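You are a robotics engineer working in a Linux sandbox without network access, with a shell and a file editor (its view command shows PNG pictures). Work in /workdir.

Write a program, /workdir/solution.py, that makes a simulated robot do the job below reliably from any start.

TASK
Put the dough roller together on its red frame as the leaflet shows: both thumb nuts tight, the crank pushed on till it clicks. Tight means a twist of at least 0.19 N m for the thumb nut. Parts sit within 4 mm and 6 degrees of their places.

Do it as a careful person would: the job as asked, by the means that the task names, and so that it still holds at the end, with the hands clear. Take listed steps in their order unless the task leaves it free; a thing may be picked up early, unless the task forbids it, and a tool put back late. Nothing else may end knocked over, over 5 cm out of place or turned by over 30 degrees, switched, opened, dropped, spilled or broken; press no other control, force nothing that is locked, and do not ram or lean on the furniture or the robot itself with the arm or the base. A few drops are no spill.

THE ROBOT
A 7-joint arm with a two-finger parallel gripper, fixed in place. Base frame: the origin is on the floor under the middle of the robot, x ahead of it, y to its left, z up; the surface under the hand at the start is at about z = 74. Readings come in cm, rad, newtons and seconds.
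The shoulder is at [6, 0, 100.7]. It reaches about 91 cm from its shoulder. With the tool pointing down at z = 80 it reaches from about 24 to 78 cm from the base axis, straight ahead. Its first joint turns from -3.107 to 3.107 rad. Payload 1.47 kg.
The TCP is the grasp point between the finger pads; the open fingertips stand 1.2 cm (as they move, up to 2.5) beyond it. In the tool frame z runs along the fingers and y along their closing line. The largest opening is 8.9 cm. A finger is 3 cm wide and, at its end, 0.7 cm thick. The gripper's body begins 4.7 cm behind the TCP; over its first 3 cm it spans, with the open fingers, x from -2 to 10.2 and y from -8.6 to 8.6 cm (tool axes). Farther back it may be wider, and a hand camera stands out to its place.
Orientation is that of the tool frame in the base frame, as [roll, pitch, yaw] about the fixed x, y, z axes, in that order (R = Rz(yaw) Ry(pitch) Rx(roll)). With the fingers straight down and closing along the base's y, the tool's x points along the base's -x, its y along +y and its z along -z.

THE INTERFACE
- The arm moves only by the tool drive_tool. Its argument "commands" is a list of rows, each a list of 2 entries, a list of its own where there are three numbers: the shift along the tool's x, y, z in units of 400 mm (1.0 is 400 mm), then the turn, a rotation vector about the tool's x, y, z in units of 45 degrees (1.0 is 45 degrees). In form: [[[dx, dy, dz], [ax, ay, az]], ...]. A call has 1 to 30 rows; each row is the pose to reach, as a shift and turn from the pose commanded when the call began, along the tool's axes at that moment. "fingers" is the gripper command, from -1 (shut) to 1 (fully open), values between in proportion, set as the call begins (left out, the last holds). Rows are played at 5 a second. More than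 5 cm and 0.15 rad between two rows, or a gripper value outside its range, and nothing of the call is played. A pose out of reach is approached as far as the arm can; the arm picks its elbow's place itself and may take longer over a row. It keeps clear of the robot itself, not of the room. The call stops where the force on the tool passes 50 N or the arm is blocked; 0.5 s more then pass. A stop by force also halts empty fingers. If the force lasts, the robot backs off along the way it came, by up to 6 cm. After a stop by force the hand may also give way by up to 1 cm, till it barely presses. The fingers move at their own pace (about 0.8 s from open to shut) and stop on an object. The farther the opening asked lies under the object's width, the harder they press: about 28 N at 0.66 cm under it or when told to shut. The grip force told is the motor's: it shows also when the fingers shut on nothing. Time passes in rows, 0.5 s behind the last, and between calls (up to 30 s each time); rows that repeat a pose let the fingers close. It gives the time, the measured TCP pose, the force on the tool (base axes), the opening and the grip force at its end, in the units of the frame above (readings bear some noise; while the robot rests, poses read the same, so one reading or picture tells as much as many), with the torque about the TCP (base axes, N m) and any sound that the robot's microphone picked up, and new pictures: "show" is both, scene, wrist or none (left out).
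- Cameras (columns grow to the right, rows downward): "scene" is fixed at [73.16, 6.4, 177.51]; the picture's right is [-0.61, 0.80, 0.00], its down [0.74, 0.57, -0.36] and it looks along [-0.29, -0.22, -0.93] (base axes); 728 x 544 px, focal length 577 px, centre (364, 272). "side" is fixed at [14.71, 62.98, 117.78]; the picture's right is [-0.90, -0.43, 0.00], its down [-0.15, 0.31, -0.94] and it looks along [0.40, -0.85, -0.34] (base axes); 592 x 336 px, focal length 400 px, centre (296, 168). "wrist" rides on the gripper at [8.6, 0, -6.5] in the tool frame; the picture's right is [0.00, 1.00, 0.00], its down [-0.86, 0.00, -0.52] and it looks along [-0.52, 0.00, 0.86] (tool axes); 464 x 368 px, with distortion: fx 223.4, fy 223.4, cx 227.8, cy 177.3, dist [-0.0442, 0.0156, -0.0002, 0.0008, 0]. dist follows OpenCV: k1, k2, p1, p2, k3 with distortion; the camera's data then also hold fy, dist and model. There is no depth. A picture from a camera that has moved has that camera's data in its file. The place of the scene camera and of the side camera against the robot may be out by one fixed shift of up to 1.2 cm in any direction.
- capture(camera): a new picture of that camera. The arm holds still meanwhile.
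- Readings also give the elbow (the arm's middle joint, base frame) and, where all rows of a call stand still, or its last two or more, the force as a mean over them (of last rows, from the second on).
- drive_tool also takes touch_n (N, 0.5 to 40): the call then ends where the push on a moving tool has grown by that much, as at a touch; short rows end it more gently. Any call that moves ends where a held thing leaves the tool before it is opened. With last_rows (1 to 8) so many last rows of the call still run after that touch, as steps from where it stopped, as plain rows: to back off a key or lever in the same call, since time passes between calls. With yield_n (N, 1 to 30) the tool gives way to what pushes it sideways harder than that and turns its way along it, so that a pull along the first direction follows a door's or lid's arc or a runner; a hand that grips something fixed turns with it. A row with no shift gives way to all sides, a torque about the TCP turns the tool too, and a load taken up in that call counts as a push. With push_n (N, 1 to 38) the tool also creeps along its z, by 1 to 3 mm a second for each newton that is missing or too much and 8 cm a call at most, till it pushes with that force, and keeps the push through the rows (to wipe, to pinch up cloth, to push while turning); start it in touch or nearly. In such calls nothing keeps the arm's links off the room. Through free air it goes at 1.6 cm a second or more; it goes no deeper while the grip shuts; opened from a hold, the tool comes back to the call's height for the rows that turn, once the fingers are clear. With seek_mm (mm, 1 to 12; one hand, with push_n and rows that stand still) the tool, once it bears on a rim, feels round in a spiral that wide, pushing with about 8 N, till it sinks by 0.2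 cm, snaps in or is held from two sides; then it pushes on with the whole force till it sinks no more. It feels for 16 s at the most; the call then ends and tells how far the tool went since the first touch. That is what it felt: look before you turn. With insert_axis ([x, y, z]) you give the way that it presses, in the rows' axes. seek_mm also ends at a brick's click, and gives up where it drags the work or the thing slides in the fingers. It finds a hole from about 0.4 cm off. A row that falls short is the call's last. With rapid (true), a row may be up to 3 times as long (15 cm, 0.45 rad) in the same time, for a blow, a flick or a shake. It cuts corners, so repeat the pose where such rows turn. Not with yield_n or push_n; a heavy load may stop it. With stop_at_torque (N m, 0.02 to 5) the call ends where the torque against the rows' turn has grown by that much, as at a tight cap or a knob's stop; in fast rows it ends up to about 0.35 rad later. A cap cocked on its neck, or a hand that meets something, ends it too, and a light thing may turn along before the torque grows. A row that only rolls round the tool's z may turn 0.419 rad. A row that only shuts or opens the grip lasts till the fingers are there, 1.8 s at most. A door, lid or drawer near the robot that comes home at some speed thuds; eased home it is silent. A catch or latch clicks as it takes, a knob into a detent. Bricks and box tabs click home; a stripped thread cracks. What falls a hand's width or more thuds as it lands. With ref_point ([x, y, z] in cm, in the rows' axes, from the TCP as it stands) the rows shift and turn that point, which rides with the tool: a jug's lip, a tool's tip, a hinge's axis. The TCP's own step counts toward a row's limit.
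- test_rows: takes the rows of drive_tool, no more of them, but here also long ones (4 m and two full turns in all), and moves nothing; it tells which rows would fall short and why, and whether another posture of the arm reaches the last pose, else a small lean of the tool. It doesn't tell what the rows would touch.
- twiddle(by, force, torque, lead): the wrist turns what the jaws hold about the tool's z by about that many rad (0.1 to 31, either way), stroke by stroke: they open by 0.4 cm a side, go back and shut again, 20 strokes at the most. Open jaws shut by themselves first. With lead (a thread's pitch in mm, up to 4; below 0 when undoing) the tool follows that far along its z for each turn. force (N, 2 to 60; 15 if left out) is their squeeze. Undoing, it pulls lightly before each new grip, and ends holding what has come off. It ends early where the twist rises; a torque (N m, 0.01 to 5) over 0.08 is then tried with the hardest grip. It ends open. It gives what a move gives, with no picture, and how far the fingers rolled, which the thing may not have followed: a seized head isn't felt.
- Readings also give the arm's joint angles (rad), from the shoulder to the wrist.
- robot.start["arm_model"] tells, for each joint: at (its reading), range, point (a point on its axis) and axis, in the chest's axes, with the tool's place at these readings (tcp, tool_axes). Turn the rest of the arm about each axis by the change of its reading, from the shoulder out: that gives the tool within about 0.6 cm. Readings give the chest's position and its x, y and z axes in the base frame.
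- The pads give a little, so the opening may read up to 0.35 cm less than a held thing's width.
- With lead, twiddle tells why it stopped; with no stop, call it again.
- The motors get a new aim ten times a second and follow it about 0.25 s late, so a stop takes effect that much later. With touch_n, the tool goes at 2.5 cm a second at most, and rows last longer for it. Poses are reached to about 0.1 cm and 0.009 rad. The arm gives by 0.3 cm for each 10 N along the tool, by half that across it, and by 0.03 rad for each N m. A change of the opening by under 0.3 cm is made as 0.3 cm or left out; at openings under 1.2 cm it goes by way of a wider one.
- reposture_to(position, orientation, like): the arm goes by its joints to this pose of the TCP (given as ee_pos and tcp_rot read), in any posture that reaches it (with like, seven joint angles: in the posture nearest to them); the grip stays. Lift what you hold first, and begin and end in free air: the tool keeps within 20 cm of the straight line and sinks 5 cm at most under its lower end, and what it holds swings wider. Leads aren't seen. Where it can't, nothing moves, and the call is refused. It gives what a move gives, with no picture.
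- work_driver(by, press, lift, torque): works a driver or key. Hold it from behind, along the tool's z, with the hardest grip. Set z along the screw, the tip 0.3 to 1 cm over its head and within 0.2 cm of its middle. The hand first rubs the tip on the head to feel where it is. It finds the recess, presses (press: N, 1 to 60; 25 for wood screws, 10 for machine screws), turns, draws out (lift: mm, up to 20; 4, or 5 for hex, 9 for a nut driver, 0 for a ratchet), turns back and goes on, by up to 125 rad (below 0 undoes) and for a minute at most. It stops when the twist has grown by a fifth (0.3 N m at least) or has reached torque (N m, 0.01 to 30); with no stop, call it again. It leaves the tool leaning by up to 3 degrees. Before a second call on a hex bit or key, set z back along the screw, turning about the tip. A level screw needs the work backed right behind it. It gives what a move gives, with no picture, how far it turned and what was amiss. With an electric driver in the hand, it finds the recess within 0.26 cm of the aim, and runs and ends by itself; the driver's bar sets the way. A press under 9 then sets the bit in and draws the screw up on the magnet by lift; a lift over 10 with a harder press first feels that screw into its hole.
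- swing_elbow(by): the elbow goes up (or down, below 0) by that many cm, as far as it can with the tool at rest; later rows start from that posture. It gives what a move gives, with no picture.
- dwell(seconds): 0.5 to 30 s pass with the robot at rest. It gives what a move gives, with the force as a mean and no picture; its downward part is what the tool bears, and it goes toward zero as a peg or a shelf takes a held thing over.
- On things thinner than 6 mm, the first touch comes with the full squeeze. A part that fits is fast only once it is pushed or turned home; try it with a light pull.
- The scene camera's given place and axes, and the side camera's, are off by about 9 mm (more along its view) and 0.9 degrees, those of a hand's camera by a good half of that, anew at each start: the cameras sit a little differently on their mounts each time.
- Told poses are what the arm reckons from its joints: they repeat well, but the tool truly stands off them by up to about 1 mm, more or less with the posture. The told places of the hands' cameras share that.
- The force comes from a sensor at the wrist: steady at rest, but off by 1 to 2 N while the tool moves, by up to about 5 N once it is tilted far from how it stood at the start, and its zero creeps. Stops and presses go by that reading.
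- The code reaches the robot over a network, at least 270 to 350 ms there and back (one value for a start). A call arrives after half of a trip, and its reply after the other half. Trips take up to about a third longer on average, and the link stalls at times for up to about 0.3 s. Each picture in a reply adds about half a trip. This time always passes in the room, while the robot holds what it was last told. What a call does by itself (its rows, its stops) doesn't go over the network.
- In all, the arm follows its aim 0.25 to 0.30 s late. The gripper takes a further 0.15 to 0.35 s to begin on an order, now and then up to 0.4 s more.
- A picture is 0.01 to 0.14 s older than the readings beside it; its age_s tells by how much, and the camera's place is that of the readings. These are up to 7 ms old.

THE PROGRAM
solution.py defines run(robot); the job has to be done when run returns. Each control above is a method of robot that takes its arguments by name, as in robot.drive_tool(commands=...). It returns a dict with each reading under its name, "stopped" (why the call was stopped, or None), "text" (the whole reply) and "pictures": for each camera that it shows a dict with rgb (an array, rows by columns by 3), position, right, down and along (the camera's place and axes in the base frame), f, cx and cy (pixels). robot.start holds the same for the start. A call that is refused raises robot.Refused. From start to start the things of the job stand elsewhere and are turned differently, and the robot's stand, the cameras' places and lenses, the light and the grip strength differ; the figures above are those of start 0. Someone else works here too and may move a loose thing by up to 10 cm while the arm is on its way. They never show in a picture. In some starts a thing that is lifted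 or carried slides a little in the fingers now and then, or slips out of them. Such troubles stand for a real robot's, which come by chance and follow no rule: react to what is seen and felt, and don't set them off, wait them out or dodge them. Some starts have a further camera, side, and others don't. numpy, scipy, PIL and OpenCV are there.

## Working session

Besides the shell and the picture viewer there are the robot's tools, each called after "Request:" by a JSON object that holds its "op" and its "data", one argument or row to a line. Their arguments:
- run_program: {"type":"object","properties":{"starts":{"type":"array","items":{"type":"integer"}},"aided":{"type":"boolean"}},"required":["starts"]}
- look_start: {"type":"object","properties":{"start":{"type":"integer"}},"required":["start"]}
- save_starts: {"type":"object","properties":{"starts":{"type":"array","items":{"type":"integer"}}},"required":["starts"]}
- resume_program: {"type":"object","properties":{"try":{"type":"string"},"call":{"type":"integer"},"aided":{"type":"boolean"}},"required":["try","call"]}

Start 0 reads:
t: 0.0
ee_pos: [42.51, -19.1, 110.54]
tcp_rot: [-3.14, 0.002, -3.14]
contact_force: [0.0, 0.0, 0.0]
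torque: [0.0, 0.0, 0.0]
opening: 8.88
grasp_force: 0.1
joint angles: [-0.705, -0.223, 0.194, 1.874, 0.042, 1.484, 2.62]
elbow: [5.59, 1.7, 130.39]
chest position: [-0.0, 0.01, 100.7]
chest axes: [[1.0, 0.0004, 0.0], [-0.0004, 1.0, 0.0], [0.0, 0.0, 1.0]]
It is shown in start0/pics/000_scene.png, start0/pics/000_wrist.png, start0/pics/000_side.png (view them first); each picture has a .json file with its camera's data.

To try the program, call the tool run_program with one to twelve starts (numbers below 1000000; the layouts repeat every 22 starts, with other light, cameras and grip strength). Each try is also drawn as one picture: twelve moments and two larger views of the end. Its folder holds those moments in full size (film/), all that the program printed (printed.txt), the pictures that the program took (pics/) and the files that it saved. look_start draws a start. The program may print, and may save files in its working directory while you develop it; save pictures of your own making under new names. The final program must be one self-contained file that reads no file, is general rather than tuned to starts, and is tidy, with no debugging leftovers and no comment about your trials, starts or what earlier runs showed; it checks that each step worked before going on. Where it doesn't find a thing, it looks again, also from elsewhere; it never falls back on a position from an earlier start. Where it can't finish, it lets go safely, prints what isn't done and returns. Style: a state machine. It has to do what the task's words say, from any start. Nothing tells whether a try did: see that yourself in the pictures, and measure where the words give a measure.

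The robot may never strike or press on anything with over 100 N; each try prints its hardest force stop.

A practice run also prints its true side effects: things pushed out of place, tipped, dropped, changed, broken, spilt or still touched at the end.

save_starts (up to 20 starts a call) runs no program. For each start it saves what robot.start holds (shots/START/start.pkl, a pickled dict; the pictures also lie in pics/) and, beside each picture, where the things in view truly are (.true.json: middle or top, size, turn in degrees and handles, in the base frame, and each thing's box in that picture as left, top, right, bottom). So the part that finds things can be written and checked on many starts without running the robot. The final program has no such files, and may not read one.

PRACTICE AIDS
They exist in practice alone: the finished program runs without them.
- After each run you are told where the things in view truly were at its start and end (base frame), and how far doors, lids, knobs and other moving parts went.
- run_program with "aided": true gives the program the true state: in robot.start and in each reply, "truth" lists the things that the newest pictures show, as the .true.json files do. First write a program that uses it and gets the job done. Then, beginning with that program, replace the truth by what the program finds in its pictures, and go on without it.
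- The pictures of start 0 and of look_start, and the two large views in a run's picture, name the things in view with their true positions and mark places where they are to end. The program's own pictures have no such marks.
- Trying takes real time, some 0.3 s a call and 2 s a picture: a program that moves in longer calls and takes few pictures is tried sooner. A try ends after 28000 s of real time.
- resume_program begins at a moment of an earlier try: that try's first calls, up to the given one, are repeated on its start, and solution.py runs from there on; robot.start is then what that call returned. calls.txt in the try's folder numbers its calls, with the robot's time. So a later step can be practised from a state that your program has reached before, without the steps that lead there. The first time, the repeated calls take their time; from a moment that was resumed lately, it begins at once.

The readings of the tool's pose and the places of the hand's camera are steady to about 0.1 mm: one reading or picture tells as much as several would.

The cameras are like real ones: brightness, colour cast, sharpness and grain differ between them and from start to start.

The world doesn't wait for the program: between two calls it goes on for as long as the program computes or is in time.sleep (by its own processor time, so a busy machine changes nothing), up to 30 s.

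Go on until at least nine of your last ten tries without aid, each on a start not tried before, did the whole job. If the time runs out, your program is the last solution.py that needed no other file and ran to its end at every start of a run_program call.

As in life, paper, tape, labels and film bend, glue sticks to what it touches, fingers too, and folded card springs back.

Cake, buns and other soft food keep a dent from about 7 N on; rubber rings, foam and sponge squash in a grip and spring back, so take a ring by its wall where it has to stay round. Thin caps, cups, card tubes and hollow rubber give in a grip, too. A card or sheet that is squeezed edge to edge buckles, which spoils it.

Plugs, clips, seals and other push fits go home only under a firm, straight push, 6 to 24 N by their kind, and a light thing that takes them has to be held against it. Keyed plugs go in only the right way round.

```bash
cd /workdir; ls -laR . | head -50; cat start0/pics/*.json; nproc; free -g; python3 -V; python3 -c "import cv2, scipy, numpy; print(cv2.__version__, scipy.__version__, numpy.__version__)"; pip list 2>/dev/null
```

```text
.:
total 16
drwxr-xr-x  4 agent agent 4096 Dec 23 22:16 .
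drwxr-xr-x 22 root  root  4096 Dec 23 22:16 ..
drwxr-xr-x  2 agent agent 4096 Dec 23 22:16 pics
drwxr-xr-x  3 agent agent 4096 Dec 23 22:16 start0

./pics:
total 8
drwxr-xr-x 2 agent agent 4096 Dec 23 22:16 .
drwxr-xr-x 4 agent agent 4096 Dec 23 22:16 ..

./start0:
total 12
drwxr-xr-x 3 agent agent 4096 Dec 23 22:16 .
drwxr-xr-x 4 agent agent 4096 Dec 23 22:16 ..
drwxr-xr-x 2 agent agent 4096 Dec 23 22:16 pics

./start0/pics:
total 1164
drwxr-xr-x 2 agent agent   4096 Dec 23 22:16 .
drwxr-xr-x 3 agent agent   4096 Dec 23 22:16 ..
-rw-r--r-- 1 agent agent    192 Jan  1  1970 000_scene.json
-rw-r--r-- 1 agent agent 645546 Jan  1  1970 000_scene.png
-rw-r--r-- 1 agent agent    196 Jan  1  1970 000_side.json
-rw-r--r-- 1 agent agent 278646 Jan  1  1970 000_side.png
-rw-r--r-- 1 agent agent    275 Jan  1  1970 000_wrist.json
-rw-r--r-- 1 agent agent 239479 Jan  1  1970 000_wrist.png
{"position": [73.16, 6.4, 177.51], "right": [-0.6066, 0.795, 0.0], "down": [0.7419, 0.5661, -0.3594], "along": [-0.2857, -0.218, -0.9332], "f": 576.7, "cx": 364.0, "cy": 272.0, "age_s": 0.038}{"position": [14.71, 62.98, 117.78], "right": [-0.9041, -0.4272, 0.0], "down": [-0.1465, 0.3101, -0.9393], "along": [0.4013, -0.8493, -0.343], "f": 400.1, "cx": 296.0, "cy": 168.0, "age_s": 0.041}{"position": [33.86, -18.97, 117.03], "right": [-0.0006, 1.0, -0.0016], "down": [0.8559, 0.0014, 0.5172], "along": [0.5172, -0.0011, -0.8559], "f": 223.4, "cx": 227.8, "cy": 177.3, "fy": 223.4, "dist": [-0.0442, 0.0156, -0.0002, 0.0008, 0], "model": "radial", "age_s": 0.029}2
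               total        used        free      shared  buff/cache   available
Mem:               3           0           3           0           0           3
Swap:              0           0           0
Python 3.13.15
4.12.0 1.16.1 2.3.5
```

View /workdir/start0/pics/000_scene.png

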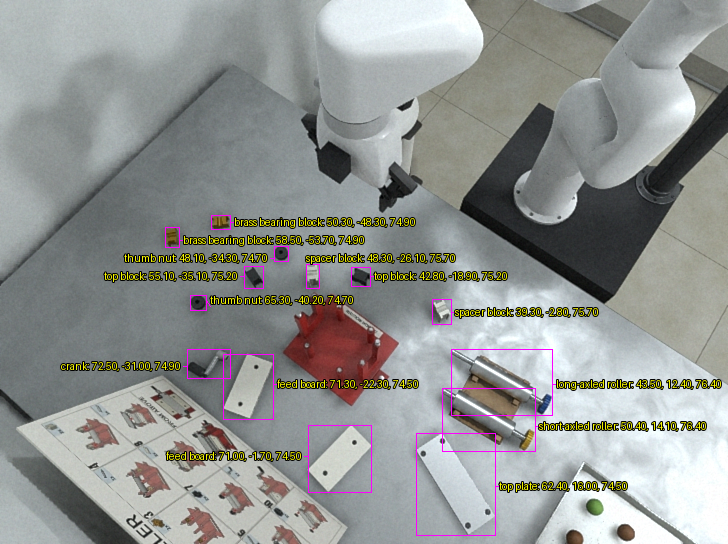

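View /workdir/start0/pics/000_wrist.png

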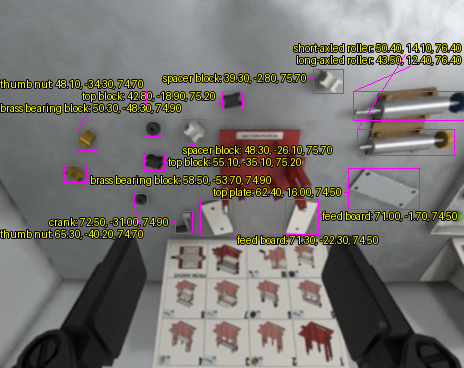

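View /workdir/start0/pics/000_side.png

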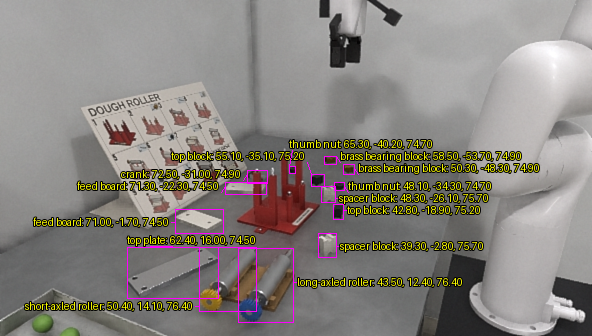

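Request:
{"op": "save_starts", "data": {
  "starts": [0,1,2,3,4,5,6,7,8,9,10,11]
}}

```text
shots/0: start.pkl, pics/000_scene.true.json, pics/000_wrist.true.json, pics/000_side.true.json
shots/1: start.pkl, pics/000_scene.true.json, pics/000_wrist.true.json, pics/000_side.true.json
shots/2: start.pkl, pics/000_scene.true.json, pics/000_wrist.true.json, pics/000_side.true.json
shots/3: start.pkl, pics/000_scene.true.json, pics/000_wrist.true.json, pics/000_side.true.json
shots/4: start.pkl, pics/000_scene.true.json, pics/000_wrist.true.json, pics/000_side.true.json
shots/5: start.pkl, pics/000_scene.true.json, pics/000_wrist.true.json, pics/000_side.true.json
shots/6: start.pkl, pics/000_scene.true.json, pics/000_wrist.true.json, pics/000_side.true.json
shots/7: start.pkl, pics/000_scene.true.json, pics/000_wrist.true.json, pics/000_side.true.json
shots/8: start.pkl, pics/000_scene.true.json, pics/000_wrist.true.json, pics/000_side.true.json
shots/9: start.pkl, pics/000_scene.true.json, pics/000_wrist.true.json, pics/000_side.true.json
shots/10: start.pkl, pics/000_scene.true.json, pics/000_wrist.true.json, pics/000_side.true.json
shots/11: start.pkl, pics/000_scene.true.json, pics/000_wrist.true.json, pics/000_side.true.json
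```

Request:
{"op": "look_start", "data": {
  "start": 1
}}

```text
t: 0.0
ee_pos: [41.64, -33.41, 104.57]
tcp_rot: [3.142, 0.0, -3.142]
contact_force: [0.0, 0.0, 0.0]
torque: [0.0, 0.0, 0.0]
opening: 8.9
grasp_force: 0.1
joint angles: [-0.698, 0.031, -0.056, 1.778, 0.002, 1.332, 2.388]
elbow: [10.52, -4.21, 129.79]
chest position: [-0.02, 0.02, 100.71]
chest axes: [[1.0, 0.0, 0.0], [0.0, 1.0, 0.0], [0.0, 0.0, 1.0]]
pictures: runs/002_start1/pics/000_scene.png, runs/002_start1/pics/000_wrist.png, runs/002_start1/pics/000_side.png
```

```bash
cd /workdir; ls -R shots/0 runs; cat shots/0/pics/000_scene.true.json; echo; python3 -c "
import pickle
d=pickle.load(open('shots/0/start.pkl','rb'))
for k,v in d.items():
    if k=='pictures':
        for c,p in v.items(): print(c,{kk:(vv if kk!='rgb' else vv.shape) for kk,vv in p.items()})
    else: print(k,repr(v))
"
```

```text
runs:
002_start1

runs/002_start1:
pics

runs/002_start1/pics:
000_scene.json
000_scene.png
000_side.json
000_side.png
000_wrist.json
000_wrist.png

shots/0:
pics
start.pkl

shots/0/pics:
000_scene.json
000_scene.png
000_scene.true.json
000_side.json
000_side.png
000_side.true.json
000_wrist.json
000_wrist.png
000_wrist.true.json
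{"time_s": 0.0, "things": [{"name": "brass bearing block", "centre": [58.5, -53.7, 74.9], "size": [1.9, 3.2, 1.8], "yaw": 139.0, "tilt": 0, "foot_top_z": [74.0, 75.8], "box": [165, 227, 179, 247]}, {"name": "brass bearing block", "centre": [50.3, -48.3, 74.9], "size": [1.9, 3.2, 1.8], "yaw": -135.0, "tilt": 0, "foot_top_z": [74.0, 75.8], "box": [211, 215, 230, 229]}, {"name": "spacer block", "centre": [39.3, -2.8, 75.7], "size": [1.9, 3.2, 3.5], "yaw": 152.0, "tilt": 0, "foot_top_z": [74.0, 77.5], "box": [432, 299, 451, 324]}, {"name": "spacer block", "centre": [48.3, -26.1, 75.7], "size": [1.9, 3.2, 3.5], "yaw": -47.0, "tilt": 0, "foot_top_z": [74.0, 77.5], "box": [306, 264, 319, 288]}, {"name": "top block", "centre": [55.1, -35.1, 75.2], "size": [1.9, 3.2, 2.4], "yaw": 163.0, "tilt": 0, "foot_top_z": [74.0, 76.4], "box": [244, 266, 263, 288]}, {"name": "top block", "centre": [42.8, -18.9, 75.2], "size": [1.9, 3.2, 2.4], "yaw": -168.0, "tilt": 0, "foot_top_z": [74.0, 76.4], "box": [351, 267, 370, 286]}, {"name": "long-axled roller", "centre": [43.5, 12.4, 76.4], "size": [3.4, 3.4, 18.7], "yaw": 6.0, "tilt": 90, "foot_top_z": [74.6, 78.2], "box": [451, 349, 552, 415]}, {"name": "short-axled roller", "centre": [50.4, 14.1, 76.4], "size": [3.4, 3.4, 16.7], "yaw": 6.0, "tilt": 90, "foot_top_z": [74.6, 78.2], "box": [442, 388, 535, 451]}, {"name": "feed board", "centre": [71.0, -1.7, 74.5], "size": [10.4, 5.0, 1.0], "yaw": 173.0, "tilt": 0, "foot_top_z": [74.0, 75.0], "box": [308, 425, 371, 492]}, {"name": "feed board", "centre": [71.3, -22.3, 74.5], "size": [10.4, 5.0, 1.0], "yaw": -162.0, "tilt": 0, "foot_top_z": [74.0, 75.0], "box": [223, 354, 273, 419]}, {"name": "top plate", "centre": [62.4, 16.0, 74.5], "size": [15.6, 5.4, 1.0], "yaw": 69.0, "tilt": 0, "foot_top_z": [74.0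, 75.0], "box": [416, 433, 495, 535]}, {"name": "crank", "centre": [72.5, -31.0, 74.9], "size": [6.2, 1.8, 5.2], "yaw": 9.0, "tilt": 90, "foot_top_z": [74.0, 75.8], "box": [187, 349, 230, 378]}, {"name": "thumb nut", "centre": [65.3, -40.2, 74.7], "size": [2.6, 2.5, 1.5], "yaw": 36.0, "tilt": 0, "foot_top_z": [74.0, 75.5], "box": [190, 295, 206, 310]}, {"name": "thumb nut", "centre": [48.1, -34.3, 74.7], "size": [2.6, 2.5, 1.5], "yaw": -180.0, "tilt": 0, "foot_top_z": [74.0, 75.5], "box": [274, 246, 288, 261]}]}
stopped None
text 't: 0.0\nee_pos: [42.51, -19.1, 110.54]\ntcp_rot: [-3.14, 0.002, -3.14]\ncontact_force: [0.0, 0.0, 0.0]\ntorque: [0.0, 0.0, 0.0]\nopening: 8.88\ngrasp_force: 0.1\njoint angles: [-0.705, -0.223, 0.194, 1.874, 0.042, 1.484, 2.62]\nelbow: [5.59, 1.7, 130.39]\nchest position: [-0.0, 0.01, 100.7]\nchest axes: [[1.0, 0.0004, 0.0], [-0.0004, 1.0, 0.0], [0.0, 0.0, 1.0]]'
t 0.0
ee_pos [42.51, -19.1, 110.54]
tcp_rot [-3.14, 0.002, -3.14]
contact_force [0.0, 0.0, 0.0]
torque [0.0, 0.0, 0.0]
opening 8.88
grasp_force 0.1
joint angles [-0.705, -0.223, 0.194, 1.874, 0.042, 1.484, 2.62]
elbow [5.59, 1.7, 130.39]
chest position [-0.0, 0.01, 100.7]
chest axes [[1.0, 0.0004, 0.0], [-0.0004, 1.0, 0.0], [0.0, 0.0, 1.0]]
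scene {'position': array([ 73.16,   6.4 , 177.51]), 'right': array([-0.6066,  0.795 ,  0.    ]), 'down': array([ 0.7419,  0.5661, -0.3594]), 'along': array([-0.2857, -0.218 , -0.9332]), 'f': 576.7, 'cx': 364.0, 'cy': 272.0, 'age_s': 0.038, 'rgb': (544, 728, 3)}
wrist {'position': array([ 33.86, -18.97, 117.03]), 'right': array([-6.0e-04,  1.0e+00, -1.6e-03]), 'down': array([0.8559, 0.0014, 0.5172]), 'along': array([ 0.5172, -0.0011, -0.8559]), 'f': 223.4, 'cx': 227.8, 'cy': 177.3, 'fy': 223.4, 'dist': array([-0.0442,  0.0156, -0.0002,  0.0008,  0.    ]), 'model': 'radial', 'age_s': 0.029, 'rgb': (368, 464, 3)}
side {'position': array([ 14.71,  62.98, 117.78]), 'right': array([-0.9041, -0.4272,  0.    ]), 'down': array([-0.1465,  0.3101, -0.9393]), 'along': array([ 0.4013, -0.8493, -0.343 ]), 'f': 400.1, 'cx': 296.0, 'cy': 168.0, 'age_s': 0.041, 'rgb': (336, 592, 3)}
arm_model {'at': [-0.70564, -0.2227, 0.19303, 1.87483, 0.04189, 1.48423, 2.62044], 'range': [[-3.05433, 3.05433], [-2.02458, 2.05949], [-3.05433, 3.05433], [-0.05236, 3.15905], [-3.05433, 3.05433], [-1.65806, 3.10669], [-3.05433, 3.05433]], 'point': [[6.0, 0.0, 0.0], [6.0, 0.0, 0.0], [1.07, 4.2, 28.58], [5.55, 1.71, 29.71], [35.89, -15.32, 34.52], [35.89, -15.32, 34.52], [42.49, -19.11, 24.83]], 'axis': [[0.0, 0.0, 1.0], [0.6485, 0.7612, 0.0], [-0.1681, 0.1433, 0.9753], [0.494, 0.8684, -0.0424], [0.8643, -0.4958, -0.0851], [0.4975, 0.8675, -0.0006], [0.0009, -0.0012, -1.0]], 'slides': [False, False, False, False, False, False, False], 'tcp': [42.5, -19.13, 9.85], 'tool_axes': [[-1.0, -0.0005, -0.0009], [-0.0005, 1.0, -0.0012], [0.0009, -0.0012, -1.0]]}
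```

View /workdir/runs/002_start1/pics/000_scene.png

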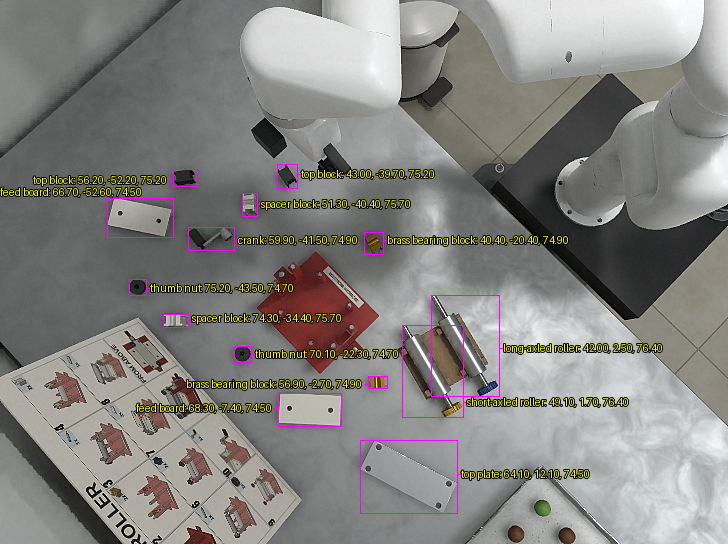

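Request:
{"op": "save_starts", "data": {
  "starts": [12,13,14,15,16,17,18,19,20,21]
}}

```text
shots/12: start.pkl, pics/000_scene.true.json, pics/000_wrist.true.json, pics/000_side.true.json
shots/13: start.pkl, pics/000_scene.true.json, pics/000_wrist.true.json, pics/000_side.true.json
shots/14: start.pkl, pics/000_scene.true.json, pics/000_wrist.true.json, pics/000_side.true.json
shots/15: start.pkl, pics/000_scene.true.json, pics/000_wrist.true.json, pics/000_side.true.json
shots/16: start.pkl, pics/000_scene.true.json, pics/000_wrist.true.json, pics/000_side.true.json
shots/17: start.pkl, pics/000_scene.true.json, pics/000_wrist.true.json, pics/000_side.true.json
shots/18: start.pkl, pics/000_scene.true.json, pics/000_wrist.true.json, pics/000_side.true.json
shots/19: start.pkl, pics/000_scene.true.json, pics/000_wrist.true.json, pics/000_side.true.json
shots/20: start.pkl, pics/000_scene.true.json, pics/000_wrist.true.json, pics/000_side.true.json
shots/21: start.pkl, pics/000_scene.true.json, pics/000_wrist.true.json, pics/000_side.true.json
```

```bash
cd /workdir; mkdir -p tmp; cat > tmp/ov.py <<'E'
import pickle, json, numpy as np, cv2
ims=[];ws=[]
for s in range(22):
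    d=pickle.load(open(f'shots/{s}/start.pkl','rb'))
    p=d['pictures']
    print(s,d['ee_pos'],d['tcp_rot'],d['opening'],list(p),np.round(p['scene']['position'],1),p['scene']['f'],p['scene']['rgb'].shape,p['wrist']['rgb'].shape,p['wrist']['f'],p['wrist']['cx'],p['wrist']['cy'],p['wrist']['dist'],d['chest position'], d['arm_model']['point'][0])
    ims.append(cv2.resize(p['scene']['rgb'],(728,544)))
    ws.append(cv2.resize(p['wrist']['rgb'],(464,368)))
for k in range(0,22,6):
    a=ims[k:k+6]; a+= [a[0]*0]*(6-len(a))
    cv2.imwrite(f'tmp/sc{k}.png',np.vstack([np.hstack(a[:3]),np.hstack(a[3:])])[...,::-1])
for k in range(0,22,12):
    a=ws[k:k+12]; a+= [a[0]*0]*(12-len(a))
    cv2.imwrite(f'tmp/w{k}.png',np.vstack([np.hstack(a[:4]),np.hstack(a[4:8]),np.hstack(a[8:])])[...,::-1])
E
python3 tmp/ov.py
```

```text
0 [42.51, -19.1, 110.54] [-3.14, 0.002, -3.14] 8.88 ['scene', 'wrist', 'side'] [ 73.2   6.4 177.5] 576.7 (544, 728, 3) (368, 464, 3) 223.4 227.8 177.3 [-0.0442  0.0156 -0.0002  0.0008  0.    ] [-0.0, 0.01, 100.7] [6.0, 0.0, 0.0]
1 [41.64, -33.41, 104.57] [3.142, 0.0, -3.142] 8.9 ['scene', 'wrist', 'side'] [ 57.   -8.6 187.1] 656.6 (544, 728, 3) (368, 464, 3) 223.4 227.8 177.3 [-0.0442  0.0156 -0.0002  0.0008  0.    ] [-0.02, 0.02, 100.71] [6.0, 0.0, 0.0]
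2 [42.81, -13.32, 104.96] [3.141, 0.0, -3.14] 8.87 ['scene', 'wrist', 'side'] [ 30.8 -26.9 185. ] 482.9 (544, 728, 3) (368, 464, 3) 223.4 227.8 177.3 [-0.0442  0.0156 -0.0002  0.0008  0.    ] [-0.01, -0.0, 100.71] [6.0, 0.0, 0.0]
3 [38.74, -5.81, 109.15] [-3.141, 0.0, -3.141] 8.89 ['scene', 'wrist', 'side'] [ 30.4 -40.4 182.1] 620.2 (544, 728, 3) (368, 464, 3) 223.4 227.8 177.3 [-0.0442  0.0156 -0.0002  0.0008  0.    ] [-0.01, -0.01, 100.69] [6.0, 0.0, 0.0]
4 [37.24, -27.93, 109.23] [-3.142, 0.0, 3.142] 8.88 ['scene', 'wrist', 'side'] [ 30.2  26.1 181.1] 573.5 (544, 728, 3) (368, 464, 3) 223.4 227.8 177.3 [-0.0442  0.0156 -0.0002  0.0008  0.    ] [0.0, -0.01, 100.68] [6.0, 0.0, 0.0]
5 [39.65, -20.03, 111.29] [3.14, 0.0, 3.141] 8.89 ['scene', 'wrist', 'side'] [ 40.5 -25.6 179.9] 595.8 (544, 728, 3) (368, 464, 3) 223.4 227.8 177.3 [-0.0442  0.0156 -0.0002  0.0008  0.    ] [0.01, 0.02, 100.7] [6.0, 0.0, 0.0]
6 [37.05, 12.69, 112.46] [3.14, -0.005, 3.142] 8.87 ['scene', 'wrist', 'side'] [ 33.2 -16.3 183.5] 573.5 (544, 728, 3) (368, 464, 3) 223.4 227.8 177.3 [-0.0442  0.0156 -0.0002  0.0008  0.    ] [0.0, 0.0, 100.68] [6.0, 0.0, 0.0]
7 [31.57, -42.7, 105.36] [3.14, 0.0, -3.14] 8.88 ['scene', 'wrist', 'side'] [ 26.8  -9.4 183.9] 671.4 (544, 728, 3) (368, 464, 3) 223.4 227.8 177.3 [-0.0442  0.0156 -0.0002  0.0008  0.    ] [0.01, 0.01, 100.71] [6.0, 0.0, 0.0]
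8 [21.56, -36.54, 114.47] [-3.141, 0.0, -3.142] 8.9 ['scene', 'wrist', 'side'] [ 32.  -16.2 184.7] 747.3 (544, 728, 3) (368, 464, 3) 223.4 227.8 177.3 [-0.0442  0.0156 -0.0002  0.0008  0.    ] [0.0, -0.02, 100.67] [6.0, 0.0, 0.0]
9 [37.64, -26.84, 108.68] [3.14, 0.0, 3.14] 8.88 ['scene', 'wrist', 'side'] [ 39.   12.3 182. ] 600.1 (544, 728, 3) (368, 464, 3) 223.4 227.8 177.3 [-0.0442  0.0156 -0.0002  0.0008  0.    ] [-0.0, -0.02, 100.7] [6.0, 0.0, 0.0]
10 [42.79, -32.0, 106.42] [-3.142, 0.0, 3.141] 8.89 ['scene', 'wrist', 'side'] [ 26.8   6.3 180. ] 565.8 (544, 728, 3) (368, 464, 3) 223.4 227.8 177.3 [-0.0442  0.0156 -0.0002  0.0008  0.    ] [-0.01, -0.01, 100.7] [6.0, 0.0, 0.0]
11 [41.84, -33.19, 107.52] [3.142, 0.0, 3.141] 8.88 ['scene', 'wrist', 'side'] [ 29.1  11.2 180.3] 584.8 (544, 728, 3) (368, 464, 3) 223.4 227.8 177.3 [-0.0442  0.0156 -0.0002  0.0008  0.    ] [0.01, -0.0, 100.72] [6.0, 0.0, 0.0]
12 [25.03, -28.32, 111.46] [-3.142, 0.0, 3.141] 8.88 ['scene', 'wrist', 'side'] [ 17.6 -21.  176.7] 554.7 (544, 728, 3) (368, 464, 3) 223.4 227.8 177.3 [-0.0442  0.0156 -0.0002  0.0008  0.    ] [-0.0, -0.01, 100.71] [6.0, 0.0, 0.0]
13 [34.38, -33.52, 109.8] [-3.142, 0.0, -3.142] 8.88 ['scene', 'wrist', 'side'] [ 31.1 -14.3 188.8] 662.6 (544, 728, 3) (368, 464, 3) 223.4 227.8 177.3 [-0.0442  0.0156 -0.0002  0.0008  0.    ] [0.01, -0.01, 100.7] [6.0, 0.0, 0.0]
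14 [44.77, 16.68, 107.12] [-3.141, 0.0, -3.14] 8.88 ['scene', 'wrist', 'side'] [ 18.4 -48.4 214.8] 747.3 (544, 728, 3) (368, 464, 3) 223.4 227.8 177.3 [-0.0442  0.0156 -0.0002  0.0008  0.    ] [0.01, -0.0, 100.7] [6.0, 0.0, 0.0]
15 [34.79, -30.52, 113.82] [-3.142, 0.0, 3.141] 8.87 ['scene', 'wrist', 'side'] [ 31.5  11.  181.4] 471.7 (544, 728, 3) (368, 464, 3) 223.4 227.8 177.3 [-0.0442  0.0156 -0.0002  0.0008  0.    ] [-0.01, -0.0, 100.71] [6.0, 0.0, 0.0]
16 [43.95, 0.6, 104.58] [3.142, 0.0, -3.142] 8.87 ['scene', 'wrist', 'side'] [ 23.6  20.6 181.2] 573.0 (544, 728, 3) (368, 464, 3) 223.4 227.8 177.3 [-0.0442  0.0156 -0.0002  0.0008  0.    ] [0.02, -0.01, 100.71] [6.0, 0.0, 0.0]
17 [18.58, -37.87, 106.04] [-3.142, 0.0, -3.14] 8.87 ['scene', 'wrist', 'side'] [ 36.   -9.9 180.5] 460.3 (544, 728, 3) (368, 464, 3) 223.4 227.8 177.3 [-0.0442  0.0156 -0.0002  0.0008  0.    ] [0.01, 0.02, 100.72] [6.0, 0.0, 0.0]
18 [40.71, -34.52, 104.94] [3.141, 0.0, -3.14] 8.88 ['scene', 'wrist', 'side'] [ 32.6  -0.9 187.3] 508.9 (544, 728, 3) (368, 464, 3) 223.4 227.8 177.3 [-0.0442  0.0156 -0.0002  0.0008  0.    ] [0.02, 0.0, 100.68] [6.0, 0.0, 0.0]
19 [23.47, -31.35, 113.03] [-3.141, 0.0, -3.142] 8.88 ['scene', 'wrist', 'side'] [ 25.4  -3.6 184.7] 618.8 (544, 728, 3) (368, 464, 3) 223.4 227.8 177.3 [-0.0442  0.0156 -0.0002  0.0008  0.    ] [0.01, 0.0, 100.69] [6.0, 0.0, 0.0]
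20 [39.0, -24.9, 106.95] [-3.142, 0.0, -3.142] 8.87 ['scene', 'wrist', 'side'] [ 30.6 -42.2 183.8] 701.3 (544, 728, 3) (368, 464, 3) 223.4 227.8 177.3 [-0.0442  0.0156 -0.0002  0.0008  0.    ] [0.02, -0.01, 100.7] [6.0, 0.0, 0.0]
21 [43.68, -0.27, 111.43] [3.14, 0.002, -3.142] 8.88 ['scene', 'wrist', 'side'] [ 44.7  -3.2 176.6] 670.9 (544, 728, 3) (368, 464, 3) 223.4 227.8 177.3 [-0.0442  0.0156 -0.0002  0.0008  0.    ] [0.0, -0.0, 100.69] [6.0, 0.0, 0.0]
```

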